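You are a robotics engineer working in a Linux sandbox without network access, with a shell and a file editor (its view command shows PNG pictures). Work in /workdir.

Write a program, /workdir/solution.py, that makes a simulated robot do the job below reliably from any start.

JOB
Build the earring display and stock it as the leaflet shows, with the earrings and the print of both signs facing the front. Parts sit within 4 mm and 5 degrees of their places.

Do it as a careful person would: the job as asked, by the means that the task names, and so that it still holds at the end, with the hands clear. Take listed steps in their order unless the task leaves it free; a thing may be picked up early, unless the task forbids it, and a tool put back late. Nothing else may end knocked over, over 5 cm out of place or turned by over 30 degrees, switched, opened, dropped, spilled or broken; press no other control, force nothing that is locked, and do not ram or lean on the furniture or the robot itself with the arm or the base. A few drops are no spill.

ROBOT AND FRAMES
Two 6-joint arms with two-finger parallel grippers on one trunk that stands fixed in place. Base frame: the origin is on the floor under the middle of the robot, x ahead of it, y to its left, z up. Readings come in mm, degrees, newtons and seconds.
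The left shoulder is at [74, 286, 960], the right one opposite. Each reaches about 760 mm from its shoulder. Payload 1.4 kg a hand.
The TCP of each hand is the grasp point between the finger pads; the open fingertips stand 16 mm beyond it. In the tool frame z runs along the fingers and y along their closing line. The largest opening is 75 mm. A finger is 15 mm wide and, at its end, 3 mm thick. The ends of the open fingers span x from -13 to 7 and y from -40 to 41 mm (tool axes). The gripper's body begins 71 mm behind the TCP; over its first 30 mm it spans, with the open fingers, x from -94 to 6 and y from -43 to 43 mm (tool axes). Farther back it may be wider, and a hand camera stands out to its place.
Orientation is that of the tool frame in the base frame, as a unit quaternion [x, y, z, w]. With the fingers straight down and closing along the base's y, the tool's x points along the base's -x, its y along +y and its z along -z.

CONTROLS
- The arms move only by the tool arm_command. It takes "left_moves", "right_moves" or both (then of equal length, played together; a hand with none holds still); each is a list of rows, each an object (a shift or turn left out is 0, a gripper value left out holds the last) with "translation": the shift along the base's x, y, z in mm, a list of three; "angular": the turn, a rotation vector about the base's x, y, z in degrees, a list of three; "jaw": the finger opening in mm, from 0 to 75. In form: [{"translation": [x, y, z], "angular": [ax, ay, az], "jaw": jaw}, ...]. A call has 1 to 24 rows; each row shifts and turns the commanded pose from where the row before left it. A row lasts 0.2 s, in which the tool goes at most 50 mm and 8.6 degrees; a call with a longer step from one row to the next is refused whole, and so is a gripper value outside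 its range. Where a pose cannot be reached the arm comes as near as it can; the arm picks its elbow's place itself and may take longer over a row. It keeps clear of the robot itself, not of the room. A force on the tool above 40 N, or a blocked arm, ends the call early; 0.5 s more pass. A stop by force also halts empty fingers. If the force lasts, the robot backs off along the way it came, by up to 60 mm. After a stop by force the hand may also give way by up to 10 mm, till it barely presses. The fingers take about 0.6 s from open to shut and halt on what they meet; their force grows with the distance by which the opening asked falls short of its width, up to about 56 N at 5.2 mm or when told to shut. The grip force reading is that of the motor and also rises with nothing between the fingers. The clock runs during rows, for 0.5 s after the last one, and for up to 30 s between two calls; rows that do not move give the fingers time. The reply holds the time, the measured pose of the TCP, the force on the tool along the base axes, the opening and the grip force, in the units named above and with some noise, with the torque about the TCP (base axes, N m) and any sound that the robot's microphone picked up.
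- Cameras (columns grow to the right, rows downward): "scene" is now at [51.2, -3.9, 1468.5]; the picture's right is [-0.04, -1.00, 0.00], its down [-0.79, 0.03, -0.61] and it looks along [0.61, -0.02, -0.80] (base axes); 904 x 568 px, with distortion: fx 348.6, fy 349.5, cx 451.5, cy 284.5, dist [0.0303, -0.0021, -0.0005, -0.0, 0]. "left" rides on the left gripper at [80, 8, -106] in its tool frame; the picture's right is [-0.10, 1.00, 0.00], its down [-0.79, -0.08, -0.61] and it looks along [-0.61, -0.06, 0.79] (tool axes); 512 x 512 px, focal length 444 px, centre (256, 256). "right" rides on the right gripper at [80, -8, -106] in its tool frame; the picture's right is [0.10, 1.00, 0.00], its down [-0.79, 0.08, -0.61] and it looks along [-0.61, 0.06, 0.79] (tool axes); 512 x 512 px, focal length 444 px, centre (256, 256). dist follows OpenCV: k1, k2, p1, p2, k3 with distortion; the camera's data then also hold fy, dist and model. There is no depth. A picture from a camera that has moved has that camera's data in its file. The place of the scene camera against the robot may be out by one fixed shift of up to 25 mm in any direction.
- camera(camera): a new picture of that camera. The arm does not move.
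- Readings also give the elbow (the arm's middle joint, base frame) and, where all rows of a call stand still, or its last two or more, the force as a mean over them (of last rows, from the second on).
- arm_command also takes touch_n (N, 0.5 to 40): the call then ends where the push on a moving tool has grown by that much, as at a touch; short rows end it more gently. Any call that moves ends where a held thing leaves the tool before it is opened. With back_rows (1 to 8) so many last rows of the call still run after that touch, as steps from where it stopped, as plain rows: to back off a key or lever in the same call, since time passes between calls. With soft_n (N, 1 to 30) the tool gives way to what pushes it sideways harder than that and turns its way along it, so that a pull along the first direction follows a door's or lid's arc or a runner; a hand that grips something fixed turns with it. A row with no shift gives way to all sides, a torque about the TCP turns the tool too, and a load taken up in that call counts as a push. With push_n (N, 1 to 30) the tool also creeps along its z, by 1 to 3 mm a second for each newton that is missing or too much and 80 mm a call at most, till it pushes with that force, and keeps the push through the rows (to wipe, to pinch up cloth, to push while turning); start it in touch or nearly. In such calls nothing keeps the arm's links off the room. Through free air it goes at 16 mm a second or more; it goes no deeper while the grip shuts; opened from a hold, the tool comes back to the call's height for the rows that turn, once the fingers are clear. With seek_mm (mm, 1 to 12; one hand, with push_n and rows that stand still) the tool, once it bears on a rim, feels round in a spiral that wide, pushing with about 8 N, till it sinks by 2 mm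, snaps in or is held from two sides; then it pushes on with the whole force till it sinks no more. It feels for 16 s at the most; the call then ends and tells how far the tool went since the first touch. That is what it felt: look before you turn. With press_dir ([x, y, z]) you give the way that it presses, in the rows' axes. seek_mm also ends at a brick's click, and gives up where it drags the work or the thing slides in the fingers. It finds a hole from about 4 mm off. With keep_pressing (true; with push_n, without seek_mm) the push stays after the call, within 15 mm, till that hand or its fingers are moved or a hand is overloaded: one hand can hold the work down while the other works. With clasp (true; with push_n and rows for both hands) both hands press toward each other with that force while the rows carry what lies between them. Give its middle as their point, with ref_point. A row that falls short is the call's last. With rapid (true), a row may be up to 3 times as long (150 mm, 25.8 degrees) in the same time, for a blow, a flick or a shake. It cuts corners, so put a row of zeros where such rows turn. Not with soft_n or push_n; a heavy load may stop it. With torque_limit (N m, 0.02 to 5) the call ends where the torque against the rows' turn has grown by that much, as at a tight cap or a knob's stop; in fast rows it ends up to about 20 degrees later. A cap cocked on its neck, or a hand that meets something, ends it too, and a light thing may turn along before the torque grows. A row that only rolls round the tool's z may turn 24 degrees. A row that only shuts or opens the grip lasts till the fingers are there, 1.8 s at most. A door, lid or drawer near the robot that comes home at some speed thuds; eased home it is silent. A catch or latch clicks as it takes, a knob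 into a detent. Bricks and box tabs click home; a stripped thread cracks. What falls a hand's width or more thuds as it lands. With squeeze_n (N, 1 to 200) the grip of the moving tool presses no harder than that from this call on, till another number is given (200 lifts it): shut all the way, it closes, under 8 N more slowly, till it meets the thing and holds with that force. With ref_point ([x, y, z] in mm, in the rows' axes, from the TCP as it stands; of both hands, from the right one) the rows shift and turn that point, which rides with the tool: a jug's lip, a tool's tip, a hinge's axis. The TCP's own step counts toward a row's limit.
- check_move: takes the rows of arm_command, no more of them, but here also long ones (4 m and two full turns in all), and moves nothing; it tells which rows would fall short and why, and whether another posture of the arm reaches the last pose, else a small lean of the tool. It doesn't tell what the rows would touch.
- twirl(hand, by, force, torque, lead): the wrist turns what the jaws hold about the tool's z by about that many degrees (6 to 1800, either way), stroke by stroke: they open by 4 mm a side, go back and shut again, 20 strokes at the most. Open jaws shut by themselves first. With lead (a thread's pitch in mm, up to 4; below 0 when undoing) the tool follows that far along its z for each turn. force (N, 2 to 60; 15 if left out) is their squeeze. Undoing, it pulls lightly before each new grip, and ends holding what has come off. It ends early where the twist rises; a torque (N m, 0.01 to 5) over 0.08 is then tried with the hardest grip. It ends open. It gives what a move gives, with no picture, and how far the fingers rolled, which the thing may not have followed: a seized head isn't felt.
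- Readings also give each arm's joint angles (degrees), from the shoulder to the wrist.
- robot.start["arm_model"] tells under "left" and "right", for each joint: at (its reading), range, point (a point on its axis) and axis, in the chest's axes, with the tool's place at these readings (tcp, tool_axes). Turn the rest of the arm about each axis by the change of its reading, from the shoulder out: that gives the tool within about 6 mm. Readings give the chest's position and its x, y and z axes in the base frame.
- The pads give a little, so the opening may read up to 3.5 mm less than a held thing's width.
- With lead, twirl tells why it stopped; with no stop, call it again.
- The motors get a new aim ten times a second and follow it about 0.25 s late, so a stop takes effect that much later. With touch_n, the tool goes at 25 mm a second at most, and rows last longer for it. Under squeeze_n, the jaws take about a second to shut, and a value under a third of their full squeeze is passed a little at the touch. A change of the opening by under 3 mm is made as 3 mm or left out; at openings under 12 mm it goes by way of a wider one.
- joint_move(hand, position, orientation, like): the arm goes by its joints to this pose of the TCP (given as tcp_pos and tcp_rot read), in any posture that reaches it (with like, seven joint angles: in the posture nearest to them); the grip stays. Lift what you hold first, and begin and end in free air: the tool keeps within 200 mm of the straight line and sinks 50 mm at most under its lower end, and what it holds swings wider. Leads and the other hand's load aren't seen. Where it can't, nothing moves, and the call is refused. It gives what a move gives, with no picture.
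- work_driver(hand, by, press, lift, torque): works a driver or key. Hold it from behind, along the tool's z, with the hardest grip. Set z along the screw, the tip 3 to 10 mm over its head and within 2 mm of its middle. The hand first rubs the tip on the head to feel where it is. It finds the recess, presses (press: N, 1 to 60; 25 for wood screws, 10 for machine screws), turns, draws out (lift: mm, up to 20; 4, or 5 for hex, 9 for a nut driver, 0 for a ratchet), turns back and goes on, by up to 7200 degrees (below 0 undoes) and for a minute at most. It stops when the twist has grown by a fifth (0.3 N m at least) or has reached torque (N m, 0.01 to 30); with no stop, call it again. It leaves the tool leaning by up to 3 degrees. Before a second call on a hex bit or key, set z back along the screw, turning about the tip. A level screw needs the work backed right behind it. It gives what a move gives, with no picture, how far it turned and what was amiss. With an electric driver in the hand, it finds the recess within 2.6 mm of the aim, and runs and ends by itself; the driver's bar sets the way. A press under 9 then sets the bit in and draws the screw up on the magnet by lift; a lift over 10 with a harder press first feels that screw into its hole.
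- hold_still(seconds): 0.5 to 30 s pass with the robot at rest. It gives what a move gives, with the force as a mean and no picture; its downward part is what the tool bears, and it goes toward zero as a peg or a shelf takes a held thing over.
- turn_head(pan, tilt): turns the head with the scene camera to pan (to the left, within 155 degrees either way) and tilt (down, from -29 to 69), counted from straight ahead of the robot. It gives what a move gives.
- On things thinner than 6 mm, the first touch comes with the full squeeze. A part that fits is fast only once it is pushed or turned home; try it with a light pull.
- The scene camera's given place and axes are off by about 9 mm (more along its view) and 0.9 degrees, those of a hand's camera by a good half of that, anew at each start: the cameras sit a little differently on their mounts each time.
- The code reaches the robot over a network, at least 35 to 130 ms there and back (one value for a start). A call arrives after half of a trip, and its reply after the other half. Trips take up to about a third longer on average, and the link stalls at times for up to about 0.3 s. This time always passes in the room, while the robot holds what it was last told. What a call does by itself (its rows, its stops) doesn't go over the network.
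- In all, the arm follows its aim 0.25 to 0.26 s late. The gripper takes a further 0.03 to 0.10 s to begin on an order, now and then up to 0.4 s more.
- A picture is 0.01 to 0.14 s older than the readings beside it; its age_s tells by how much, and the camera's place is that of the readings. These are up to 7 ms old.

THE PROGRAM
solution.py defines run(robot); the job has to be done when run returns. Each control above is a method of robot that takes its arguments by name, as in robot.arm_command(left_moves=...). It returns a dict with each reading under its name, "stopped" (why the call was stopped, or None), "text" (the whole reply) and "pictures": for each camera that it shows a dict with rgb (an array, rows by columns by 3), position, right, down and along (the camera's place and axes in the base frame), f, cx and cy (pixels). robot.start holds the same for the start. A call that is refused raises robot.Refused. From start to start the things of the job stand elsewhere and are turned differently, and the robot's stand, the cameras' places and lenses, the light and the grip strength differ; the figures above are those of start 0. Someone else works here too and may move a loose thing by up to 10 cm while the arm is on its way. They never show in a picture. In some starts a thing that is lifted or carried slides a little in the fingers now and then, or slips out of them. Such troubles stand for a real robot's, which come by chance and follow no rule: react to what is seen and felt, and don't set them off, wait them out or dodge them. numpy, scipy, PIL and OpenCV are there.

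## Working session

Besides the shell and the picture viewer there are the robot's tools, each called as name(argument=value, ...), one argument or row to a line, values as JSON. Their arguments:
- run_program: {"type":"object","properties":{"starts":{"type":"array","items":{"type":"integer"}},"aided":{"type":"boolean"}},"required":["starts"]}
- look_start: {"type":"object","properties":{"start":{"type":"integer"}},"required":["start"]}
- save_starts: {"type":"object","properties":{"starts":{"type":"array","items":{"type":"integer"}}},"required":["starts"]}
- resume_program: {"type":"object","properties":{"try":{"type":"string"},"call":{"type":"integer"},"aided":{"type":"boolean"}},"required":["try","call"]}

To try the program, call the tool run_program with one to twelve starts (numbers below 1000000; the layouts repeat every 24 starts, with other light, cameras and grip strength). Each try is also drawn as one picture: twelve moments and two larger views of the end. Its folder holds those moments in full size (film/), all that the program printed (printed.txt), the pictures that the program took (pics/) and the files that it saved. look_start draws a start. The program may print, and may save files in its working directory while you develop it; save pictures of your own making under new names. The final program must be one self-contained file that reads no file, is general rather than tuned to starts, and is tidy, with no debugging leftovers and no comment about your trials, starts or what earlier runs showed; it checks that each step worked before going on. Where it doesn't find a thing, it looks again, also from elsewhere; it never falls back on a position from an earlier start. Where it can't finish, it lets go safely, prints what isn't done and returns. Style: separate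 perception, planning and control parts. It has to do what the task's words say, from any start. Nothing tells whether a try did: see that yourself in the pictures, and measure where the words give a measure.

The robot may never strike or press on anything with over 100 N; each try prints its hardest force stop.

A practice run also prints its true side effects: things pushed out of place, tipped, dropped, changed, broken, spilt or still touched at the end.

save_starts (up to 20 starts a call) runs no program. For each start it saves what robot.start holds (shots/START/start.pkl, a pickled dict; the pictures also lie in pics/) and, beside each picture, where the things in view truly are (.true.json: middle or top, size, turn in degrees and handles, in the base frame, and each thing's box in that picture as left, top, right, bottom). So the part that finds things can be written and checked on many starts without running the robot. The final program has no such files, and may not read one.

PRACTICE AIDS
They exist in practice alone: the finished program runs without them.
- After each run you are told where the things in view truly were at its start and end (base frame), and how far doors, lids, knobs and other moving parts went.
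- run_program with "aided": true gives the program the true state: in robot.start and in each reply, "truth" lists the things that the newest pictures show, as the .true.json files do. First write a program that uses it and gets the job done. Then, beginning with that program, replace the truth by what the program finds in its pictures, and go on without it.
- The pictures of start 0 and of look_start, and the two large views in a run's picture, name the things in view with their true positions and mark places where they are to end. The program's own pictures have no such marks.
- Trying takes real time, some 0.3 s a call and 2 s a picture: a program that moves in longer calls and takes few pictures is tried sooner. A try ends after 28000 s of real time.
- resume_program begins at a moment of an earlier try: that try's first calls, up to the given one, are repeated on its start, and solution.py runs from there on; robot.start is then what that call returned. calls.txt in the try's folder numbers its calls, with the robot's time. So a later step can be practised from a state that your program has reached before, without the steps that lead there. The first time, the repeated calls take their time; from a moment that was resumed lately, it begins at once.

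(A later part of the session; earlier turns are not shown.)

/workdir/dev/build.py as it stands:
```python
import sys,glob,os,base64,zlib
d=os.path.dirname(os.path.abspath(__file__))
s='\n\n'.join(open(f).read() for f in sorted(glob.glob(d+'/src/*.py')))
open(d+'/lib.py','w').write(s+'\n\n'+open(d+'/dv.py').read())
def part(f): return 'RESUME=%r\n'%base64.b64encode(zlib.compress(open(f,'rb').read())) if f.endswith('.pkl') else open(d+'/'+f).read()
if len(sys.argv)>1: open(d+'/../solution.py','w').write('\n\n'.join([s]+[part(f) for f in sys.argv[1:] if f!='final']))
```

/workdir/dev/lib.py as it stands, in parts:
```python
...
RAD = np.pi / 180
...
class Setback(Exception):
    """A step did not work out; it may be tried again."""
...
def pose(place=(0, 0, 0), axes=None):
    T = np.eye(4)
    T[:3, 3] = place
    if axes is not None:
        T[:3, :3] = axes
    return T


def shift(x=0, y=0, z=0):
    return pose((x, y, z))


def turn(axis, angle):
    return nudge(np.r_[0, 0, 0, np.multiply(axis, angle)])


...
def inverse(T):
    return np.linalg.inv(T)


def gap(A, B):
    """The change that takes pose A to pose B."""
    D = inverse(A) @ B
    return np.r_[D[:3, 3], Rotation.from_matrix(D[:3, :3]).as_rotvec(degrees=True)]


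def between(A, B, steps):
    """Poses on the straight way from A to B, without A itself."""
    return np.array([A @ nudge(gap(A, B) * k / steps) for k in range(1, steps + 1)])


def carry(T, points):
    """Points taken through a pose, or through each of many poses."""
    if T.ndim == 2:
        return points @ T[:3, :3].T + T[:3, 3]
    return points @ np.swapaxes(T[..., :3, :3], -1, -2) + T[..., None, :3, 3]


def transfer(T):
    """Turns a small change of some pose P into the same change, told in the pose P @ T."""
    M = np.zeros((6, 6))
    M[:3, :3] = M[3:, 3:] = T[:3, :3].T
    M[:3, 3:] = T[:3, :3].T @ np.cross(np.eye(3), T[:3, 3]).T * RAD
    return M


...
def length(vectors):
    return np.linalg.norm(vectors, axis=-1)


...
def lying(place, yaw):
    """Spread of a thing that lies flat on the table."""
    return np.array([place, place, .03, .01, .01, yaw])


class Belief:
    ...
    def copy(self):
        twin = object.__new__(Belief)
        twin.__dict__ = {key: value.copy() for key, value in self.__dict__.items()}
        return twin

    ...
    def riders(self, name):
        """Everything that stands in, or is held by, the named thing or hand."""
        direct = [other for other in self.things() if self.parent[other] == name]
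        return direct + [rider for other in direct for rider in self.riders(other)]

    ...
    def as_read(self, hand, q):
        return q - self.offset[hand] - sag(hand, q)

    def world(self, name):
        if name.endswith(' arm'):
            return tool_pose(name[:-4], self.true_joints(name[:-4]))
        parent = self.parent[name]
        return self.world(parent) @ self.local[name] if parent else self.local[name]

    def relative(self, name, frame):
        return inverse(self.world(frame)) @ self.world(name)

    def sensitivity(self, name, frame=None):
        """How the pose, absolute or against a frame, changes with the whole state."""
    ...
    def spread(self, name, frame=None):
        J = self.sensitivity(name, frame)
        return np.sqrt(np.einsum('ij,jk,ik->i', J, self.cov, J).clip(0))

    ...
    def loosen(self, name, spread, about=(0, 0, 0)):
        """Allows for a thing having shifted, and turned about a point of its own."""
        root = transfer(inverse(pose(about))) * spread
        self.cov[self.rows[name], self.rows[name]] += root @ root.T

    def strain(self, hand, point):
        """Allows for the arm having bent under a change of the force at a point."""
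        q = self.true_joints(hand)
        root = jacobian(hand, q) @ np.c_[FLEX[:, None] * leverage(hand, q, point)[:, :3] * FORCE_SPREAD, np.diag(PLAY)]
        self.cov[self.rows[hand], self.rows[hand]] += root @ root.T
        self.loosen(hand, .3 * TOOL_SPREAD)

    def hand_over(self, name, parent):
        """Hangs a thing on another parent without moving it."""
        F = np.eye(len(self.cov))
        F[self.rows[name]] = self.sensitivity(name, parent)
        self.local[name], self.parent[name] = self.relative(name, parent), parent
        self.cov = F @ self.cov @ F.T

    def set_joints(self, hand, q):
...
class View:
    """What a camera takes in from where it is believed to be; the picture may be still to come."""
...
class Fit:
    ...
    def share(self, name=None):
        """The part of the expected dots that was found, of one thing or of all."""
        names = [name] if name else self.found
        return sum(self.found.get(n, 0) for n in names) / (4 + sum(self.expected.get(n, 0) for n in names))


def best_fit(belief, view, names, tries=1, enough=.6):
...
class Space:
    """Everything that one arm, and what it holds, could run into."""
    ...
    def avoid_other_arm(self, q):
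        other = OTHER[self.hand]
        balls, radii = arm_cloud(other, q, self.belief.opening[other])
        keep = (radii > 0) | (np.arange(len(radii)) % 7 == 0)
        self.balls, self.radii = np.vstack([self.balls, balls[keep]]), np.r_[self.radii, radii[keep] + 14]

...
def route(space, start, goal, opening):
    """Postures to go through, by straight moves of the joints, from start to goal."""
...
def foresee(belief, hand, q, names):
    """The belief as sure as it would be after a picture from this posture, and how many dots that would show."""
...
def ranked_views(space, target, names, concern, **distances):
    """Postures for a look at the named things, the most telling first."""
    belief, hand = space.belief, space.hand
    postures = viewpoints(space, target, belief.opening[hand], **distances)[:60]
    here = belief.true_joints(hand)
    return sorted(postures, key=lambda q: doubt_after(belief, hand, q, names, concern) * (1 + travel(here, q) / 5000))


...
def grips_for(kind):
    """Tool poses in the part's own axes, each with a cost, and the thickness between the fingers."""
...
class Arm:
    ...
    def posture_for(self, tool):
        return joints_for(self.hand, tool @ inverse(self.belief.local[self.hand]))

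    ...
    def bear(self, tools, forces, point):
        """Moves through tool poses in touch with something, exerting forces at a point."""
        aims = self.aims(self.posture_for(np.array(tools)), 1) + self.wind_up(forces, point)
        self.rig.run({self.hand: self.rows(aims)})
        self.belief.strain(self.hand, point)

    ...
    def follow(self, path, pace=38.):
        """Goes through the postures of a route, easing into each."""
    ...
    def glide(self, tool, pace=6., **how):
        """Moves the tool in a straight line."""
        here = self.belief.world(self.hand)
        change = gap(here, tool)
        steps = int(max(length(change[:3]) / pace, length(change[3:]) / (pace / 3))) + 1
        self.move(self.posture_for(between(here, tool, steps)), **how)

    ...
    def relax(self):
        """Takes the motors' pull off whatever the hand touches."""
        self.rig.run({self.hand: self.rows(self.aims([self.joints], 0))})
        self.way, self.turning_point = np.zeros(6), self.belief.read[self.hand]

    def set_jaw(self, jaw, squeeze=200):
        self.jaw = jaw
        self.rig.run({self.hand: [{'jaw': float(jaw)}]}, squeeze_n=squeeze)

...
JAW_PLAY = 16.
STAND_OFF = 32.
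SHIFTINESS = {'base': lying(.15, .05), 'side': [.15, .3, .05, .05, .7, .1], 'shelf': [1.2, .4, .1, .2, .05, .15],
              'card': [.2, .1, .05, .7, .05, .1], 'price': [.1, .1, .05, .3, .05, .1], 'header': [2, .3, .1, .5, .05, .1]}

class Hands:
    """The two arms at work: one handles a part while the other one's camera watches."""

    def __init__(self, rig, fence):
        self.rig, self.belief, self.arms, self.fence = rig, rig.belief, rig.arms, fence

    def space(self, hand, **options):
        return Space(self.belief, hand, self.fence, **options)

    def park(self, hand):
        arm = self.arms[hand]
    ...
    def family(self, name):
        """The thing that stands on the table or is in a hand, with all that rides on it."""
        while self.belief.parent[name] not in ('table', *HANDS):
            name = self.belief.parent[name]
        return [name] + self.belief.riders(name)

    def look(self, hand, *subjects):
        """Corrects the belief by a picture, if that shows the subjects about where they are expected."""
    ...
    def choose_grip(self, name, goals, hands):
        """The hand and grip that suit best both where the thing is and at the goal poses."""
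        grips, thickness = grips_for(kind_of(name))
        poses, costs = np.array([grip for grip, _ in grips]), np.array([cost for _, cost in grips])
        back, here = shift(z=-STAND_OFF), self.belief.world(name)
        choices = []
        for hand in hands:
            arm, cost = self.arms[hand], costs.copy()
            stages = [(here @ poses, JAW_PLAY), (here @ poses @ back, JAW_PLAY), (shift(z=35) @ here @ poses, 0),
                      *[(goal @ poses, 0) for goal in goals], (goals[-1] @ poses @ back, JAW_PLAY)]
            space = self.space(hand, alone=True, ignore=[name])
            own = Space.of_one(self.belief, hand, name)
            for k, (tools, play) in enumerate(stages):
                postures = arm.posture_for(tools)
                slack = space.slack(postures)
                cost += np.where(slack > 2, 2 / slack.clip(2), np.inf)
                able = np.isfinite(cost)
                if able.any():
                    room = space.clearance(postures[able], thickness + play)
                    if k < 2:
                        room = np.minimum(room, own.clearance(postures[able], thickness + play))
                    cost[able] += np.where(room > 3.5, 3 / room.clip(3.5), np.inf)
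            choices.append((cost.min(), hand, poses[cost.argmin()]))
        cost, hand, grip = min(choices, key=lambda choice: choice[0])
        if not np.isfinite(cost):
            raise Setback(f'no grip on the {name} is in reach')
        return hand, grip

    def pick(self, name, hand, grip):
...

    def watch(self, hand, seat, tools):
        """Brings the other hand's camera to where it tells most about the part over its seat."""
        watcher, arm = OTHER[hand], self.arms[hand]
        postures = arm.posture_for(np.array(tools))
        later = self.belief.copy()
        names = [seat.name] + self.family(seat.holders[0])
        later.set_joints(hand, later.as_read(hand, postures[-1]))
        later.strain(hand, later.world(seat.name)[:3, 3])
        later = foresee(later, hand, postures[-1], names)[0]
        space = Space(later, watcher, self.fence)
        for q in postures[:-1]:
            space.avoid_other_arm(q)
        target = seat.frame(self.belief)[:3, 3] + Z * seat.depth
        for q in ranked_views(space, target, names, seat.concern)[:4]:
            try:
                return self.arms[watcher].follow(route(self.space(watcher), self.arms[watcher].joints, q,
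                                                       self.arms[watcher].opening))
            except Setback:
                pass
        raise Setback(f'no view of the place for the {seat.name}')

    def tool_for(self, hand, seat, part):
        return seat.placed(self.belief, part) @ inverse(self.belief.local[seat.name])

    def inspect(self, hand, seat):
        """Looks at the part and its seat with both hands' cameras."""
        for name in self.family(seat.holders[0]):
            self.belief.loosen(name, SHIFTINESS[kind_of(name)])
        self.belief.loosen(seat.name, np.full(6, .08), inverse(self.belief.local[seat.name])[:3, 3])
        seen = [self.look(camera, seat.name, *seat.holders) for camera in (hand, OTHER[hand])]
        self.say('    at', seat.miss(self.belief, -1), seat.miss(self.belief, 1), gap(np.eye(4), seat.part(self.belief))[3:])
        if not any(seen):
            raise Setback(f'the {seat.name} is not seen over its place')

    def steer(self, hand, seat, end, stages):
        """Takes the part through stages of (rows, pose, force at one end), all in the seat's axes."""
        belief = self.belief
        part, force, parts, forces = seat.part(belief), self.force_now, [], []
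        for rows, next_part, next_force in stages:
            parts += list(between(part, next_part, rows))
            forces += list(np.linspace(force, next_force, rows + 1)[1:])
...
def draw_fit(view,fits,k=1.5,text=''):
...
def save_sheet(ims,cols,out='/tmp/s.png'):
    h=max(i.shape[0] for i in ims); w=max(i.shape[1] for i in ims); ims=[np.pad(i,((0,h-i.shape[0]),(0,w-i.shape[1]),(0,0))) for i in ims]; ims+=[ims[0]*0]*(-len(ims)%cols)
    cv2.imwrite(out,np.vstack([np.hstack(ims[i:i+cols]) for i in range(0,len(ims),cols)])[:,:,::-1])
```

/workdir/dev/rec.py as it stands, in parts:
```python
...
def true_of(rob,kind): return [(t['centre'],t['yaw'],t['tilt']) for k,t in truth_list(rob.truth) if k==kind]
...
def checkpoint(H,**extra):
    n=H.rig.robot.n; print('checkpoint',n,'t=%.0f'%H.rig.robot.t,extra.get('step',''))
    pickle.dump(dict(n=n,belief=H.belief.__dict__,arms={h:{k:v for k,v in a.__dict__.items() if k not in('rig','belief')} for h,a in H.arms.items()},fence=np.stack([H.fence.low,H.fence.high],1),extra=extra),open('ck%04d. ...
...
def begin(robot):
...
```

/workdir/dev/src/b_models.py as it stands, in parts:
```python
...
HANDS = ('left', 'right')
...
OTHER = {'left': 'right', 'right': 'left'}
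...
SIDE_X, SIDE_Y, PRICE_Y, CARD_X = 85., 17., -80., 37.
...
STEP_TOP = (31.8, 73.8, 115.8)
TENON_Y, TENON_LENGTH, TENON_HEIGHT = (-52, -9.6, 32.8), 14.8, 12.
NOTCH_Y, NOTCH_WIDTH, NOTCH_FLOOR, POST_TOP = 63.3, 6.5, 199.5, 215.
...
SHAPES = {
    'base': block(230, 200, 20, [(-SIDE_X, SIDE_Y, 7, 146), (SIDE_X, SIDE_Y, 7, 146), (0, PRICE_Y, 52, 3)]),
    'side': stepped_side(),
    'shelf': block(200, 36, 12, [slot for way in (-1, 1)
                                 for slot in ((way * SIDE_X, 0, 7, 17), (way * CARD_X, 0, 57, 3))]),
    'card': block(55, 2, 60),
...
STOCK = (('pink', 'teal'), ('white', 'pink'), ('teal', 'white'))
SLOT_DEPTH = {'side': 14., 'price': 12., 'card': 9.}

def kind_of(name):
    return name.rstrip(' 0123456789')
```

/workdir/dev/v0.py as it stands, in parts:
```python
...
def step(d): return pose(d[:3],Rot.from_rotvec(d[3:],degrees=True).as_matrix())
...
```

resume_program(
  try="011_start13",
  call=35,
  aided=true,
)

```text
start 13: the program ran to its end; ended at 107 s after 63 calls; force stops 0; side effects: none; picture: runs/012_start13/film.png
truly, at the start (base frame, mm): display base middle [489.0, -98.0, 750.0], turned -89.0 degrees; stepped side middle [671.0, 199.0, 851.0], turned -116.0 degrees; stepped side middle [636.0, 127.0, 851.0], turned -116.0 degrees; display shelf middle [332.0, 155.0, 746.0], turned -98.0 degrees; display shelf middle [480.0, 220.0, 746.0], turned -78.0 degrees; display shelf middle [344.0, -65.0, 746.0], turned -93.0 degrees; pink earring card middle [444.0, -361.0, 774.0], turned -91.0 degrees; teal earring card middle [375.0, -273.0, 774.0], turned -91.0 degrees; white earring card middle [442.0, -448.0, 774.0], turned -91.0 degrees; pink earring card middle [372.0, -447.0, 774.0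], turned -91.0 degrees; teal earring card middle [445.0, -274.0, 774.0], turned -91.0 degrees; white earring card middle [374.0, -360.0, 774.0], turned -91.0 degrees; header sign middle [585.0, -363.0, 766.0], turned -91.0 degrees; price sign middle [515.0, -362.0, 765.0], turned -91.0 degrees; card rest middle [480.0, -362.0, 749.0], turned -91.0 degrees
truly, at the end (base frame, mm): display base middle [489.0, -98.0, 750.0], turned -89.0 degrees; stepped side middle [507.0, -182.0, 856.0], turned -89.0 degrees; stepped side middle [634.0, 128.0, 851.0], turned -115.0 degrees; display shelf middle [332.0, 155.0, 746.0], turned -98.0 degrees; display shelf middle [480.0, 220.0, 746.0], turned -78.0 degrees; display shelf middle [344.0, -65.0, 746.0], turned -93.0 degrees; pink earring card middle [444.0, -361.0, 774.0], turned -91.0 degrees; teal earring card middle [375.0, -273.0, 774.0], turned -91.0 degrees; white earring card middle [442.0, -448.0, 774.0], turned -91.0 degrees; pink earring card middle [372.0, -447.0, 774.0], turned -91.0 degrees; teal earring card middle [445.0, -274.0, 774.0], turned -91.0 degrees; white earring card middle [374.0, -360.0, 774.0], turned -91.0 degrees; header sign middle [585.0, -363.0, 766.0], turned -91.0 degrees; price sign middle [515.0, -362.0, 765.0], turned -91.0 degrees; card rest middle [480.0, -362.0, 749.0], turned -91.0 degrees; earring display leaflet middle [798.0, -168.0, 873.0], turned -86.0 degrees
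--- 2 2.5
40     at [14.2,7.8,26.7] [13.3,7.2,42.6] [1.3,-6.4,-0.2]
43     at [9.1,4.3,14.] [8.2,4.1,30.4] [0.2,-6.6,-0.1]
landed
46     at [9.9,2.5,14.2] [8.7,2.2,32.6] [0.2,-7.3,-0.1]
swept -2.0
49     at [3.,0.2,2.2] [2.,-0.8,19.] [1.,-6.7,-0.3]
sunk
52     at [4.1,-0.,1.8] [3.1,-0.9,18.4] [0.6,-6.6,-0.3]
level
55     at [-0.3,-1.,1.1] [-0.3,-0.3,2.9] [-0.3,-0.7,0.3]
--- -2 2.5
59     at [7.7,2.9,33.] [6.9,3.3,48.6] [0.8,-6.2,0.2]
62     at [7.6,-1.8,22.1] [6.8,-1.4,37.2] [1.2,-6.,0.2]
landed
65     at [6.2,-0.3,7.7] [5.2,-0.3,24.4] [1.1,-6.6,0.1]
sunk
68     at [6.8,-0.4,2.4] [5.7,0.4,20.5] [-0.3,-7.2,0.3]
level
71     at [-0.1,0.4,2.3] [-0.1,0.3,3.9] [-0.5,-0.7,-0.1]
--- 0 2
75     at [7.9,3.,32.6] [7.1,2.4,47.8] [0.1,-6.1,-0.2]
78     at [11.3,-0.2,22.1] [10.1,-0.7,40.3] [-0.7,-7.3,-0.3]
landed
81     at [7.9,3.5,13.7] [6.8,1.3,31.3] [1.5,-7.1,-0.8]
swept -2.0
84     at [3.8,1.2,1.8] [2.9,-0.1,17.6] [1.2,-6.3,-0.4]
sunk
87     at [6.5,1.1,1.7] [5.5,0.2,18.8] [0.3,-6.8,-0.3]
level
90     at [-0.4,1.,1.9] [-0.4,0.3,2.4] [0.3,-0.2,-0.3]
93     at [-0.3,1.1,1.8] [-0.3,0.3,2.3] [0.1,-0.2,-0.3]
[-0.61  0.24  2.08 -0.03  0.01 -0.29] [([507.0, -182.0, 856.0], -89.0, 0), ([634.0, 128.0, 851.0], -115.0, 0)] [([489.0, -98.0, 750.0], -89.0, 0)]
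```

```bash
cd /workdir/dev; python3 - <<'E'
p='src/b_models.py'; s=open(p).read()
s=s.replace("{'side': 14., 'price': 12., 'card': 9.}","{'side': 12., 'price': 12., 'card': 9.}")
open(p,'w').write(s)
p='src/c_belief.py'; s=open(p).read()
s=s.replace('''    def strain(self''','''    def loosen_together(self, changes):
        """Allows for several things having made these changes in step."""
        change = np.zeros(len(self.cov))
        for name, own in changes.items():
            change[self.rows[name]] = own
        self.cov += np.outer(change, change)

    def strain(self''')
open(p,'w').write(s)
E
cat > src/f_seats.py <<'E'
# ======================================================================================
# Planning: where each part belongs and how it goes in
# ======================================================================================

class Seat:
    """A part's place, given by where its two lower ends come to rest in what holds it.

    The seat's axes: x along the part, y across it, z up.  Nothing is chamfered, so the part goes in
    aslant: the end called 'end' (-1 or 1 along x) comes first, with the other one higher by 'rise'.
    """

    def __init__(self, name, ends, depth, rise):
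        self.name, self.kind, self.ends, self.depth, self.rise = name, kind_of(name), ends, depth, rise
        self.holders = list(dict.fromkeys(holder for holder, _ in ends))
        self.bridges = len(self.holders) == 2
        self.half = SIDE_X if self.bridges else SHAPES[self.kind].size[:2].max() / 2
        self.axes = turn(Z, 90 if self.kind == 'side' else 0)
        self.parent = 'base' if self.bridges else self.holders[0]
        self.roll = {'shelf': -4, 'header': 3}.get(self.kind, 0)
        self.end = 1

    def frame(self, belief):
        a, b = (carry(belief.world(holder), np.array(point)) for holder, point in self.ends)
        x = (b - a) / length(b - a)
        y = np.cross(Z, x) / length(np.cross(Z, x))
        return pose((a + b) / 2, np.c_[x, y, np.cross(x, y)])

    def part(self, belief):
        """The part's pose in the seat's axes."""
        return inverse(self.frame(belief)) @ belief.world(self.name) @ self.axes

    def placed(self, belief, part=np.eye(4)):
        """The part's pose in the room, from its pose in the seat's axes."""
        return self.frame(belief) @ part @ self.axes.T

    def tip(self, end):
        return X * self.half * end

    def miss(self, belief, end):
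        """How far one end of the part is from its place."""
        holder, point = self.ends[end > 0]
        way = carry(belief.world(self.name) @ self.axes, self.tip(end)) - carry(belief.world(holder), np.array(point))
        return way @ self.frame(belief)[:3, :3]

    def home(self, belief, end):
        """Where one end of the part belongs, in the seat's axes; leaning holders shift it a little."""
        holder, point = self.ends[end > 0]
        return carry(inverse(self.frame(belief)) @ belief.world(holder), np.array(point)) - self.tip(end)

    def slanted(self, end, place, other_y, other_z, roll=0):
        """A pose in the seat's axes, given the shift of one end and the other end's y and z."""
        yaw, pitch = np.degrees(end * (place[1:] - np.array([other_y, other_z])) / 2 / self.half)
        return pose(place + self.tip(end)) @ turn(Z, yaw) @ turn(Y, -pitch) @ turn(X, roll) @ pose(-self.tip(end))

    def landing(self, end):
        """Where an end is set down: off its place to the side from which an edge of it catches."""
        return {'shelf': np.array([2.2 * end, 2.2, 0]), 'header': 1.5 * Y}.get(self.kind, -X * end * 7.)

    def approach(self, height):
        place = self.landing(self.end) + Z * (self.depth + height)
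        return self.slanted(self.end, place, place[1], place[2] + self.rise, self.roll)

    def concern(self, belief):
        """How the two ends' misses change with the state."""
        return np.vstack([(transfer(self.axes @ pose(self.tip(end))) @ belief.sensitivity(self.name, holder))[:3]
                          * [[1 if self.kind == 'shelf' else .6], [1], [.7]] for end, (holder, _) in zip((-1, 1), self.ends)])


def slot_seat(name, holder, x, y, rise):
    kind = kind_of(name)
    along = (Y if kind == 'side' else X) * SHAPES[kind].size[:2].max() / 2
    middle = np.array([x, y, SHAPES[kind_of(holder)].size[2] - SLOT_DEPTH[kind]])
    return Seat(name, [(holder, middle - along), (holder, middle + along)], SLOT_DEPTH[kind], rise)


def side_seat(name, way):
    return slot_seat(name, 'base', way * SIDE_X, SIDE_Y, 18)


def shelf_seat(name, sides, level):
    return Seat(name, [(side, (0, TENON_Y[level], STEP_TOP[level])) for side in sides], TENON_HEIGHT, 20)


def card_seat(name, shelf, way):
    return slot_seat(name, shelf, way * CARD_X, 0, 11)


def price_seat():
    return slot_seat('price', 'base', 0, PRICE_Y, 12)


def header_seat(sides):
    return Seat('header', [(side, (0, NOTCH_Y, NOTCH_FLOOR)) for side in sides], POST_TOP - NOTCH_FLOOR, 14)
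E
python3 - <<'E'
p='/workdir/dev/src/h_skills.py'; s=open(p).read()
s=s.replace('''        cost, hand, grip = min(choices, key=lambda choice: choice[0])
        if not np.isfinite(cost):
            raise Setback(f'no grip on the {name} is in reach')
        return hand, grip
''','''        return min(choices, key=lambda choice: choice[0])
''')
a=s.index('    def watch(')
s=s[:a]+'''    def watch(self, hand, seat, tools):
        """Brings the other hand's camera to where it tells most about the part over its seat."""
        watcher, postures = self.arms[OTHER[hand]], self.arms[hand].posture_for(np.array(tools))
        names = [seat.name] + self.family('base')
        later = self.belief.copy()
        later.set_joints(hand, later.as_read(hand, postures[-1]))
        later.strain(hand, later.world(seat.name)[:3, 3])
        unsettle_display(later, 1.5)
        later = foresee(later, hand, postures[-1], names)[0]
        space = Space(later, watcher.hand, self.fence)
        for q in postures[:-1]:
            space.avoid_other_arm(q)
        for q in ranked_views(space, seat.frame(later)[:3, 3] + Z * seat.depth, names, seat.concern)[:4]:
            try:
                return watcher.follow(route(self.space(watcher.hand), watcher.joints, q, watcher.opening))
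            except Setback:
                pass
        raise Setback(f'no view of the place for the {seat.name}')

    def let_go(self, name, hand, parent):
        arm, belief = self.arms[hand], self.belief
        arm.relax()
        belief.hand_over(name, parent)
        arm.set_jaw(grips_for(kind_of(name))[1] + JAW_PLAY)
        arm.glide(belief.world(hand) @ shift(z=-STAND_OFF), free=False)

    def install(self, seat):
        """Fetches a part and puts it in its seat."""
        choices = []
        for seat.end in (-1, 1):
            goals = [seat.placed(self.belief, part) for part in (seat.approach(25), seat.approach(-4), np.eye(4))]
            choices.append((*self.choose_grip(seat.name, goals, HANDS), seat.end))
        cost, hand, grip, seat.end = min(choices, key=lambda choice: choice[0])
        if not np.isfinite(cost):
            raise Setback(f'no grip on the {seat.name} is in reach')
        self.say('INSTALL', seat.name, hand, cost, seat.end, grip[:3, 3], grip[:3, 2])
        self.pick(seat.name, hand, grip)
        Fitting(self, hand, seat).run()


SHIFTINESS = {'base': lying(.15, .05), 'side': [.15, .3, .05, .05, .5, .1], 'shelf': [.4, .4, .1, .2, .05, .15],
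              'card': [.2, .1, .05, .7, .05, .1], 'price': [.1, .1, .05, .3, .05, .1], 'header': [.5, .3, .1, .5, .05, .1]}


def unsettle_display(belief, sway):
    """Allows for the play of the display's parts, and for its frame swaying sideways by so many degrees."""
    together = {}
    for name in ['base'] + belief.riders('base'):
        belief.loosen(name, SHIFTINESS[kind_of(name)])
        if kind_of(name) == 'side':
            together[name] = np.r_[0, 0, 0, Y * sway]
            belief.loosen(name, together[name] / 3)
        elif kind_of(name) in ('shelf', 'header'):
            together[name] = np.r_[X * sway * RAD * belief.local[name][2, 3], 0, 0, 0]
    belief.loosen_together(together)


PRESS = 2.5
LEAN_LIMIT = .085


class Fitting:
    """Feels a held part into its seat, one end after the other, under the eyes of both hands' cameras."""

    def __init__(self, hands, hand, seat):
        self.hands, self.belief, self.hand, self.arm, self.seat = hands, hands.belief, hand, hands.arms[hand], seat
        self.force = np.zeros(3)

    def tool_for(self, part):
        return self.seat.placed(self.belief, part) @ inverse(self.belief.local[self.seat.name])

    def miss(self, end):
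        return self.seat.miss(self.belief, end)

    def caught(self, end):
        return self.miss(end)[2] < self.seat.depth - 2.5 and abs(self.miss(end)[1]) < 2.5

    def seated(self):
        return max(self.miss(end)[2] for end in (-1, 1)) < 2.5

    def inspect(self, tag='', sway=1.5):
        seat, belief = self.seat, self.belief
        unsettle_display(belief, sway if seat.bridges or seat.kind == 'card' else 0)
        belief.loosen(seat.name, np.full(6, .08), inverse(belief.local[seat.name])[:3, 3])
        seen = [self.hands.look(camera, seat.name, *seat.holders) for camera in (self.hand, OTHER[self.hand])]
        self.hands.say('   ', tag, self.miss(seat.end), self.miss(-seat.end), gap(np.eye(4), seat.part(belief))[3:], 'lean', np.array(
            [gap(np.eye(4), belief.local[n])[4] for n in belief.riders('base') if kind_of(n) == 'side']))
        if not any(seen):
            raise Setback(f'the {seat.name} is not seen over its place')

    def steer(self, tag, end, *stages):
        """Takes the part through stages of (rows, pose, force at one end), all in the seat's axes, and looks."""
        seat, belief = self.seat, self.belief
        part, parts, forces = seat.part(belief), [], []
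        for rows, next_part, next_force in stages:
            parts += list(between(part, next_part, rows))
            forces += list(np.linspace(self.force, next_force, rows + 1)[1:])
            part, self.force = next_part, next_force
        point = carry(belief.world(seat.name) @ seat.axes, seat.tip(end))
        self.arm.bear([self.tool_for(part) for part in parts], forces @ seat.frame(belief)[:3, :3].T, point)
        self.inspect(tag)

    def run(self):
        seat, hands = self.seat, self.hands
        hands.go(self.hand, self.arm.posture_for(self.tool_for(seat.approach(25))))
        hands.watch(self.hand, seat, [self.tool_for(part) for part in (seat.approach(25), np.eye(4), seat.approach(0))])
        self.inspect('high', .3)
        for _ in range(3):
            if not self.caught(seat.end):
                self.catch(seat.end, lambda place: seat.slanted(seat.end, place, place[1], place[2] + seat.rise, seat.roll))
            if seat.bridges:
                self.bridge()
            else:
                self.level()
            if self.seated():
                break
        else:
            raise Setback(f'the {seat.name} does not go home')
        if seat.bridges or seat.kind == 'card':
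            self.straighten()
        hands.let_go(seat.name, self.hand, seat.parent)
        self.belief.loosen(seat.name, [.5, .5, 1, 1, 1, .3])
        unsettle_display(self.belief, 1.5)
        for camera in HANDS:
            hands.look(camera, seat.name)
        hands.say('    DONE', self.miss(seat.end), self.miss(-seat.end), gap(np.eye(4), seat.part(self.belief))[3:])

    def catch(self, end, pose_at):
        """Sets one end down by its place and sweeps it across until it drops in."""
        seat = self.seat
        feels = X + Y if seat.kind == 'shelf' else Y
        sway = LEAN_LIMIT * (seat.ends[0][1][2] + seat.depth) * X * (seat.kind == 'shelf')
        for attempt in range(5):
            def at(place, height):
                return pose_at(seat.home(self.belief, end) + place + Z * (seat.depth + height))

            landing = seat.landing(seat.end)
            if attempt:
                self.force = 0 * Z
                self.arm.glide(self.tool_for(shift(z=6) @ seat.part(self.belief)), 3, free=False)
            self.steer('hover', end, (5, at(landing, 6), 0 * Z))
            self.steer('land', end, (3, at(landing, 0), 0 * Z), (3, at(landing, -1), -PRESS * Z))
            for effort in (2, 3, 3.5):
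                miss = self.miss(end)
                if self.caught(end) or np.abs(miss * feels).max() > 6:
                    break
                way, goal = -np.sign(miss) * feels, miss * (1 - feels) * X
                self.steer('sweep', end, (7, at(goal + way * (1 + sway), -1), effort * way / length(way) - PRESS * Z),
                           (4, at(goal, -1), -PRESS * Z))
            if self.caught(end):
                return
        raise Setback(f'the {seat.name} does not catch')

    def level(self):
        """With one corner in the slot: sinks it, slides it to the slot's end and lowers the other corner."""
        seat, end = self.seat, self.seat.end

        def at(x, z, share):
            return seat.slanted(end, np.array([x * end, 0, z]), 0, z + share * max(seat.rise, seat.depth + 4))

        self.steer('sink', end, (3, at(-6, 3, .9), Y - Z), (3, at(-5, 1, 1), -Y - Z), (2, at(-4, 1, 1), -Z))
        along = 2 * end * X
        self.steer('level', end, (4, at(1, 2, 1), along), (3, at(1, 1, .5), along - Z + .7 * Y),
                   (3, at(1, 0, .2), .7 * along - Z - .7 * Y), (2, at(0, 0, 0), -2 * Z))

    def bridge(self):
        """With one end caught: feels the other end in and lowers the part."""
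        seat, end = self.seat, self.seat.end
        half_way = seat.depth / 2
        if not self.caught(-end):
            self.catch(-end, lambda place: seat.slanted(-end, place, 0, half_way - 1, seat.roll))
        self.steer('lower', 0, (4, shift(z=half_way), 0 * Z), (3, shift(z=2), X + Y - Z), (3, shift(), -X - Y - 2 * Z),
                   (2, shift(), -2 * Z))

    def straighten(self):
        """Brings the display's frame upright by the part in the hand."""
        seat = self.seat
        for _ in range(3):
            off = frame_lean(self.belief) * RAD * (seat.frame(self.belief)[2, 3] - self.belief.world('base')[2, 3])
            if abs(frame_lean(self.belief)) < 1.2:
                return
            self.steer('upright', 0, (4, shift(x=-off) @ seat.part(self.belief), 0 * Z))


def frame_lean(belief):
    return np.mean([gap(np.eye(4), belief.local[name])[4] for name in belief.riders('base') if kind_of(name) == 'side'])
'''
a=s.index("SHIFTINESS = {"); b=s.index("\n\nclass Hands")
s=s[:a]+s[b:]
open(p,'w').write(s)
E
cat > e8.py <<'E'
def go(robot):
    H,ex=begin(robot); B=H.belief; sides=['side 1','side 2']
    seats=[side_seat('side 2',1),side_seat('side 1',-1)]+[shelf_seat('shelf %d'%n,sides,k) for k,n in ((0,1),(1,3),(2,2))]
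    seats+=[card_seat('card 1','shelf 2',-1),card_seat('card 2','shelf 2',1),card_seat('card 5','shelf 3',-1),card_seat('card 3','shelf 3',1),card_seat('card 6','shelf 1',-1),card_seat('card 4','shelf 1',1),price_seat(),header_seat(sides)]
    for k in range(ex.get('step',0),STOP):
        H.install(seats[k]); print('    true',true_of(robot,seats[k].kind)); checkpoint(H,step=k+1)
STOP=5
E
python3 build.py dv.py rec.py ../runs/011_start13/ck0020.pkl e8.py; python3 -c "
import lib"; head -24 src/h_skills.py
```

```text
# ======================================================================================
# Control: looking, picking and fitting
# ======================================================================================

PARKED = {'left': np.array([52, -9, 107, 72, 0, 0.]), 'right': np.array([-22, -18, 112, 76, 0, 0.])}
JAW_PLAY = 16.
STAND_OFF = 32.


class Hands:
    """The two arms at work: one handles a part while the other one's camera watches."""

    def __init__(self, rig, fence):
        self.rig, self.belief, self.arms, self.fence = rig, rig.belief, rig.arms, fence

    def space(self, hand, **options):
        return Space(self.belief, hand, self.fence, **options)

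    def park(self, hand):
        arm = self.arms[hand]
        if travel(arm.joints, PARKED[hand]) > 40:
            arm.follow(route(self.space(hand), arm.joints, PARKED[hand], arm.opening))

    def go(self, hand, q):
```

resume_program(
  try="011_start13",
  call=20,
  aided=true,
)

```text
start 13: the program crashed; ended at 119 s after 81 calls; force stops 0; side effects: ed side is still touched; picture: runs/013_start13/film.png
truly, at the start (base frame, mm): display base middle [489.0, -98.0, 750.0], turned -89.0 degrees; stepped side middle [671.0, 199.0, 851.0], turned -116.0 degrees; stepped side middle [636.0, 127.0, 851.0], turned -116.0 degrees; display shelf middle [332.0, 155.0, 746.0], turned -98.0 degrees; display shelf middle [480.0, 220.0, 746.0], turned -78.0 degrees; display shelf middle [344.0, -65.0, 746.0], turned -93.0 degrees; pink earring card middle [444.0, -361.0, 774.0], turned -91.0 degrees; teal earring card middle [375.0, -273.0, 774.0], turned -91.0 degrees; white earring card middle [442.0, -448.0, 774.0], turned -91.0 degrees; pink earring card middle [372.0, -447.0, 774.0], turned -91.0 degrees; teal earring card middle [445.0, -274.0, 774.0], turned -91.0 degrees; white earring card middle [374.0, -360.0, 774.0], turned -91.0 degrees; header sign middle [585.0, -363.0, 766.0], turned -91.0 degrees; price sign middle [515.0, -362.0, 765.0], turned -91.0 degrees; card rest middle [480.0, -362.0, 749.0], turned -91.0 degrees
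truly, at the end (base frame, mm): display base middle [489.0, -98.0, 750.0], turned -89.0 degrees; stepped side middle [508.0, -14.0, 858.0], turned -89.0 degrees; stepped side middle [507.0, -187.0, 856.0], turned -89.0 degrees; display shelf middle [332.0, 155.0, 746.0], turned -98.0 degrees; display shelf middle [480.0, 220.0, 746.0], turned -78.0 degrees; display shelf middle [344.0, -65.0, 746.0], turned -93.0 degrees; pink earring card middle [444.0, -361.0, 774.0], turned -91.0 degrees; teal earring card middle [375.0, -273.0, 774.0], turned -91.0 degrees; white earring card middle [442.0, -448.0, 774.0], turned -91.0 degrees; pink earring card middle [372.0, -447.0, 774.0], turned -91.0 degrees; teal earring card middle [445.0, -274.0, 774.0], turned -91.0 degrees; white earring card middle [374.0, -360.0, 774.0], turned -91.0 degrees; price sign middle [515.0, -362.0, 765.0], turned -91.0 degrees; slotted rest middle [651.0, 164.0, 747.0], turned -116.0 degrees; card rest middle [480.0, -362.0, 749.0], turned -91.0 degrees; earring display leaflet middle [798.0, -168.0, 873.0], turned -86.0 degrees
20 INSTALL side 2 left 3.34 -1 [0.,-3.,64.7] [-0.,0.9,-0.5]
29 closed 5.40 50.30 [1.3,1.5,-0.1,-0.1,0.4,0.]
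32 held 5.40 [0.9,0.,0.7,-0.1,0.3,0.]
36     high [9.9,4.5,31.5] [9.,2.8,47.9] [0.6,-6.5,-0.6] lean []
39     hover [7.8,4.4,11.3] [6.8,3.8,28.4] [0.9,-6.8,-0.2] lean []
42     land [7.5,1.6,11.7] [6.5,0.4,29.] [0.4,-6.9,-0.5] lean []
45     sweep [0.8,-0.3,-0.1] [0.1,-1.3,14.3] [0.2,-5.7,-0.4] lean []
48     sink [3.4,-0.3,-0.2] [2.4,-1.3,16.8] [0.1,-6.8,-0.4] lean []
51     level [-0.3,-0.5,0.7] [-0.3,-0.1,1.] [0.1,-0.1,0.2] lean []
56     DONE [-0.2,0.1,0.3] [-0.2,0.2,1.1] [2.9,-0.3,0.1]
    true [([669.0, 200.0, 851.0], -116.0, 0), ([507.0, -187.0, 856.0], -89.0, 3)]
checkpoint 56 t=72 1
56 INSTALL side 1 left 1.57 -1 [0.,15.4,70.3] [-0.,0.6,-0.8]
67 closed 5.40 50.30 [-2.4,-0.2,-1.,-0.1,-0.5,-0.]
70 held 5.80 [-2.1,-0.1,-1.1,-0.,-0.8,-0.1]
74     high [6.6,2.4,30.8] [5.3,1.9,49.7] [0.1,-7.5,-0.2] lean [3.2]
77     hover [2.4,1.1,14.6] [1.5,0.1,30.8] [0.3,-6.5,-0.4] lean [3.1]
80     land [4.7,1.2,11.8] [3.6,-0.3,29.2] [0.7,-6.9,-0.6] lean [3.1]
83     sweep [1.8,-0.1,7.2] [0.8,-0.1,24.6] [-0.3,-6.9,-0.] lean [3.1]
86     sink [1.9,0.2,-0.9] [1.,-0.3,15.3] [-0.1,-6.5,-0.2] lean [3.1]
89     level [1.2,-0.2,4.3] [1.2,-0.7,4.5] [0.2,-0.1,-0.2] lean [3.3]
92     sink [2.,0.1,-0.8] [1.1,-0.6,15.8] [0.1,-6.6,-0.3] lean [3.3]
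95     level [1.7,-0.4,4.1] [1.7,-0.7,4.3] [0.2,-0.1,-0.1] lean [3.3]
98     sink [3.2,0.1,-0.9] [2.3,-0.8,15.1] [-0.3,-6.4,-0.4] lean [3.3]
101     level [1.9,-0.4,3.7] [1.9,-0.6,4.3] [0.5,-0.3,-0.1] lean [3.4]
Traceback (most recent call last):
  File "solution.py", line 1542, in run
    try: go(robot)
         ~~^^^^^^^
  File "solution.py", line 1554, in go
    H.install(seats[k]); print('    true',true_of(robot,seats[k].kind)); checkpoint(H,step=k+1)
    ~~~~~~~~~^^^^^^^^^^
  File "solution.py", line 1319, in install
    Fitting(self, hand, seat).run()
    ~~~~~~~~~~~~~~~~~~~~~~~~~~~~~^^
  File "solution.py", line 1399, in run
    raise Setback(f'the {seat.name} does not go home')
<run_path>.Setback: the side 1 does not go home
```

```bash
cd /workdir/dev; python3 - <<'E'
p='/workdir/dev/src/h_skills.py'; s=open(p).read()
a=s.index("        for _ in range(3):\n            if not self.caught(seat.end):"); b=s.index("        if seat.bridges or seat.kind == 'card':\n            self.straighten()")
s=s[:a]+'''        first, second = seat.end, -seat.end
        for attempt in range(4):
            if not self.caught(first):
                self.catch(first, lambda place: seat.slanted(first, place, place[1], place[2] + seat.rise, seat.roll))
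            if seat.bridges and not self.caught(second):
                self.catch(second, lambda place: seat.slanted(second, place, 0, seat.depth / 2 - 1, seat.roll))
            elif not self.caught(second):
                self.level()
            if self.caught(first) and self.caught(second) and not self.seated():
                self.press_home(3 + attempt)
            if self.seated():
                break
        else:
            raise Setback(f'the {seat.name} does not go home')
'''+s[b:]
a=s.index("    def bridge(self):"); b=s.index("    def straighten(")
s=s[:a]+'''    def press_home(self, force):
        """With both ends caught: lowers the part level, shaking it a little."""
        height = self.seat.part(self.belief)[2, 3]
        self.steer('press', 0, (3, shift(z=height * .8), 0 * Z), (3, shift(z=height * .3), X + Y - force / 2 * Z),
                   (3, shift(), -X - Y - force * Z), (2, shift(), -force * Z))

'''+s[b:]
s=s.replace('''            if attempt:
                self.force = 0 * Z
                self.arm.glide(self.tool_for(shift(z=6) @ seat.part(self.belief)), 3, free=False)
            self.steer('hover', end, (5, at(landing, 6), 0 * Z))
''','''            if attempt:
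                self.arm.glide(self.tool_for(at(self.miss(end) * (1, 1, 0), 7)), 3, free=False)
            self.force = 0 * Z
            self.arm.glide(self.tool_for(at(landing, 7)), 4, free=end == seat.end)
            self.inspect('hover')
''')
open(p,'w').write(s)
E
python3 build.py dv.py rec.py ../runs/013_start13/ck0056.pkl e8.py; python3 -c "
import lib"
```

```text
(no output)
```

resume_program(
  try="013_start13",
  call=36,
  aided=true,
)

```text
start 13: the program crashed; ended at 67 s after 8 calls; force stops 0; side effects: none; picture: runs/014_start13/film.png
truly, at the start (base frame, mm): display base middle [489.0, -98.0, 750.0], turned -89.0 degrees; stepped side middle [671.0, 199.0, 851.0], turned -116.0 degrees; stepped side middle [636.0, 127.0, 851.0], turned -116.0 degrees; display shelf middle [332.0, 155.0, 746.0], turned -98.0 degrees; display shelf middle [480.0, 220.0, 746.0], turned -78.0 degrees; display shelf middle [344.0, -65.0, 746.0], turned -93.0 degrees; pink earring card middle [444.0, -361.0, 774.0], turned -91.0 degrees; teal earring card middle [375.0, -273.0, 774.0], turned -91.0 degrees; white earring card middle [442.0, -448.0, 774.0], turned -91.0 degrees; pink earring card middle [372.0, -447.0, 774.0], turned -91.0 degrees; teal earring card middle [445.0, -274.0, 774.0], turned -91.0 degrees; white earring card middle [374.0, -360.0, 774.0], turned -91.0 degrees; header sign middle [585.0, -363.0, 766.0], turned -91.0 degrees; price sign middle [515.0, -362.0, 765.0], turned -91.0 degrees; card rest middle [480.0, -362.0, 749.0], turned -91.0 degrees
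truly, at the end (base frame, mm): display base middle [489.0, -98.0, 750.0], turned -89.0 degrees; stepped side middle [666.0, 191.0, 852.0], turned -116.0 degrees; stepped side middle [536.0, -289.0, 781.0], turned -1.0 degrees; display shelf middle [332.0, 155.0, 746.0], turned -98.0 degrees; display shelf middle [480.0, 220.0, 746.0], turned -78.0 degrees; display shelf middle [344.0, -65.0, 746.0], turned -93.0 degrees; pink earring card middle [444.0, -361.0, 774.0], turned -91.0 degrees; teal earring card middle [375.0, -273.0, 774.0], turned -91.0 degrees; white earring card middle [442.0, -448.0, 774.0], turned -91.0 degrees; pink earring card middle [372.0, -447.0, 774.0], turned -91.0 degrees; teal earring card middle [445.0, -274.0, 774.0], turned -91.0 degrees; white earring card middle [374.0, -360.0, 774.0], turned -91.0 degrees; header sign middle [585.0, -363.0, 766.0], turned -91.0 degrees; price sign middle [515.0, -362.0, 765.0], turned -91.0 degrees; slotted rest middle [651.0, 164.0, 747.0], turned -116.0 degrees; card rest middle [480.0, -362.0, 749.0], turned -91.0 degrees
56 INSTALL side 1 left 1.57 -1 [0.,15.4,70.3] [-0.,0.6,-0.8]
64   look left 0.10 s1.9 side 1=0.11/85 BAD
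Traceback (most recent call last):
  File "solution.py", line 1543, in run
    try: go(robot)
         ~~^^^^^^^
  File "solution.py", line 1555, in go
    H.install(seats[k]); print('    true',true_of(robot,seats[k].kind)); checkpoint(H,step=k+1)
    ~~~~~~~~~^^^^^^^^^^
  File "solution.py", line 1318, in install
    self.pick(seat.name, hand, grip)
    ~~~~~~~~~^^^^^^^^^^^^^^^^^^^^^^^
  File "solution.py", line 1257, in pick
    raise Setback(f'the {name} is not where it was')
<run_path>.Setback: the side 1 is not where it was
```

```bash
cd /workdir/runs; head -3 013_start13/calls.txt; tail -3 013_start13/calls.txt; ls
```

```text
1 4.8 s arm_command
2 6.6 s arm_command
3 7.7 s turn_head
99 118.9 s arm_command
100 118.9 s camera
101 119.1 s camera
003_start17
004_start19
005_start19
006_start10
006_start15
006_start19
006_start21
006_start4
006_start43
007_start17
008_start17
008_start4
009_start17
010_start19
011_start13
012_start13
013_start13
014_start13
```

resume_program(
  try="013_start13",
  call=56,
  aided=true,
)

```text
start 13: the program crashed; ended at 80 s after 6 calls; force stops 0; side effects: none; picture: runs/015_start13/film.png
truly, at the start (base frame, mm): display base middle [489.0, -98.0, 750.0], turned -89.0 degrees; stepped side middle [671.0, 199.0, 851.0], turned -116.0 degrees; stepped side middle [636.0, 127.0, 851.0], turned -116.0 degrees; display shelf middle [332.0, 155.0, 746.0], turned -98.0 degrees; display shelf middle [480.0, 220.0, 746.0], turned -78.0 degrees; display shelf middle [344.0, -65.0, 746.0], turned -93.0 degrees; pink earring card middle [444.0, -361.0, 774.0], turned -91.0 degrees; teal earring card middle [375.0, -273.0, 774.0], turned -91.0 degrees; white earring card middle [442.0, -448.0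, 774.0], turned -91.0 degrees; pink earring card middle [372.0, -447.0, 774.0], turned -91.0 degrees; teal earring card middle [445.0, -274.0, 774.0], turned -91.0 degrees; white earring card middle [374.0, -360.0, 774.0], turned -91.0 degrees; header sign middle [585.0, -363.0, 766.0], turned -91.0 degrees; price sign middle [515.0, -362.0, 765.0], turned -91.0 degrees; card rest middle [480.0, -362.0, 749.0], turned -91.0 degrees
truly, at the end (base frame, mm): display base middle [489.0, -98.0, 750.0], turned -89.0 degrees; stepped side middle [669.0, 200.0, 851.0], turned -116.0 degrees; stepped side middle [507.0, -187.0, 856.0], turned -89.0 degrees; display shelf middle [332.0, 155.0, 746.0], turned -98.0 degrees; display shelf middle [480.0, 220.0, 746.0], turned -78.0 degrees; display shelf middle [344.0, -65.0, 746.0], turned -93.0 degrees; pink earring card middle [444.0, -361.0, 774.0], turned -91.0 degrees; teal earring card middle [375.0, -273.0, 774.0], turned -91.0 degrees; white earring card middle [442.0, -448.0, 774.0], turned -91.0 degrees; pink earring card middle [372.0, -447.0, 774.0], turned -91.0 degrees; teal earring card middle [445.0, -274.0, 774.0], turned -91.0 degrees; white earring card middle [374.0, -360.0, 774.0], turned -91.0 degrees; header sign middle [585.0, -363.0, 766.0], turned -91.0 degrees; price sign middle [515.0, -362.0, 765.0], turned -91.0 degrees; slotted rest middle [651.0, 164.0, 747.0], turned -116.0 degrees; card rest middle [480.0, -362.0, 749.0], turned -91.0 degrees
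56 INSTALL side 1 left 1.57 -1 [0.,15.4,70.3] [-0.,0.6,-0.8]
62   look left 0.29 s1.9 side 1=0.21/106 BAD
Traceback (most recent call last):
  File "solution.py", line 1543, in run
    try: go(robot)
         ~~^^^^^^^
  File "solution.py", line 1555, in go
    H.install(seats[k]); print('    true',true_of(robot,seats[k].kind)); checkpoint(H,step=k+1)
    ~~~~~~~~~^^^^^^^^^^
  File "solution.py", line 1318, in install
    self.pick(seat.name, hand, grip)
    ~~~~~~~~~^^^^^^^^^^^^^^^^^^^^^^^
  File "solution.py", line 1257, in pick
    raise Setback(f'the {name} is not where it was')
<run_path>.Setback: the side 1 is not where it was
```

View /workdir/runs/015_start13/fit0062.jpg

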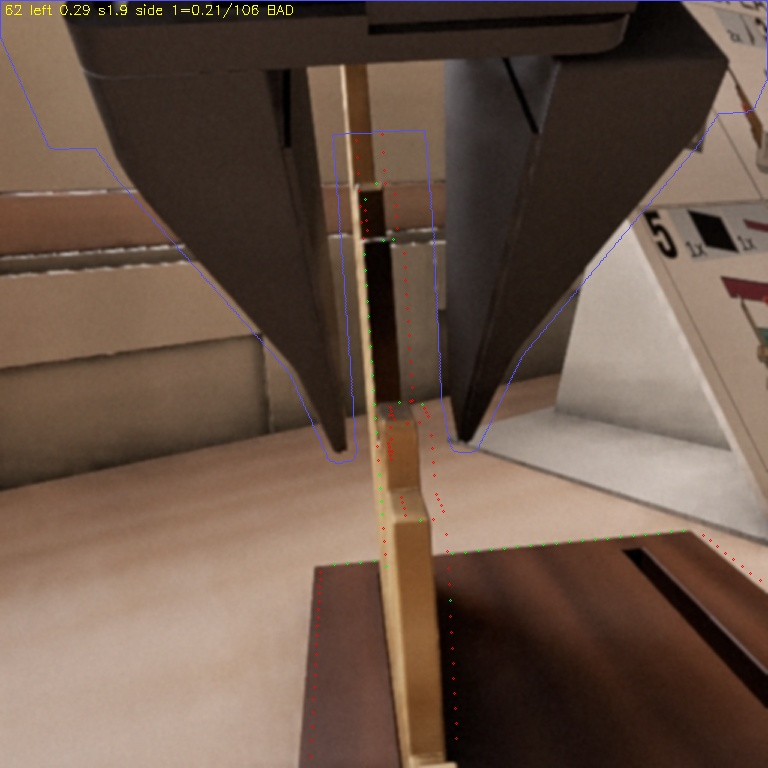

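```bash
cd /workdir/dev; cat > rf.py <<'E'
from lib import *
import glob
from PIL import Image
def load(run,n):
    B=object.__new__(Belief); B.__dict__=pickle.load(open('../runs/%s/b%04d.pkl'%(run,n),'rb'))
    f=glob.glob('../runs/%s/pics/%03d_*.png'%(run,n))[0]; cam=f[:-4].split('_')[-1]
    return B,View(B,cam,np.array(Image.open(f).convert('RGB')))
if __name__=='__main__':
    B,v=load(sys.argv[1],int(sys.argv[2])); names=sys.argv[3:]; ims=[]
    print([B.spread(n,v.frame) for n in names])
    for k in (1,1,1,2,2,2,4,4):
        b=B.copy(); b.cov=b.cov*k*k; t=time.time(); f=best_fit(b,v,names); print(k,'%.2f %.1f %.2fs'%(f.share(),f.surprise,time.time()-t),[gap(B.relative(n,v.frame),f.belief.relative(n,v.frame)) for n in names]); ims.append(draw_fit(v,[f],1))
    save_sheet(ims,4)
E
ls ../runs/015_start13/pics; python3 rf.py 015_start13 62 'side 1' 'side rest'
```

```text
071_right.json
071_right.png
076_left.json
076_left.png
079_left.json
079_left.pngTraceback (most recent call last):
  File "/workdir/dev/rf.py", line 9, in <module>
    B,v=load(sys.argv[1],int(sys.argv[2])); names=sys.argv[3:]; ims=[]
        ~~~~^^^^^^^^^^^^^^^^^^^^^^^^^^^^^^
  File "/workdir/dev/rf.py", line 6, in load
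    f=glob.glob('../runs/%s/pics/%03d_*.png'%(run,n))[0]; cam=f[:-4].split('_')[-1]
      ~~~~~~~~~~~~~~~~~~~~~~~~~~~~~~~~~~~~~~~~~~~~~~~^^^
IndexError: list index out of range
```

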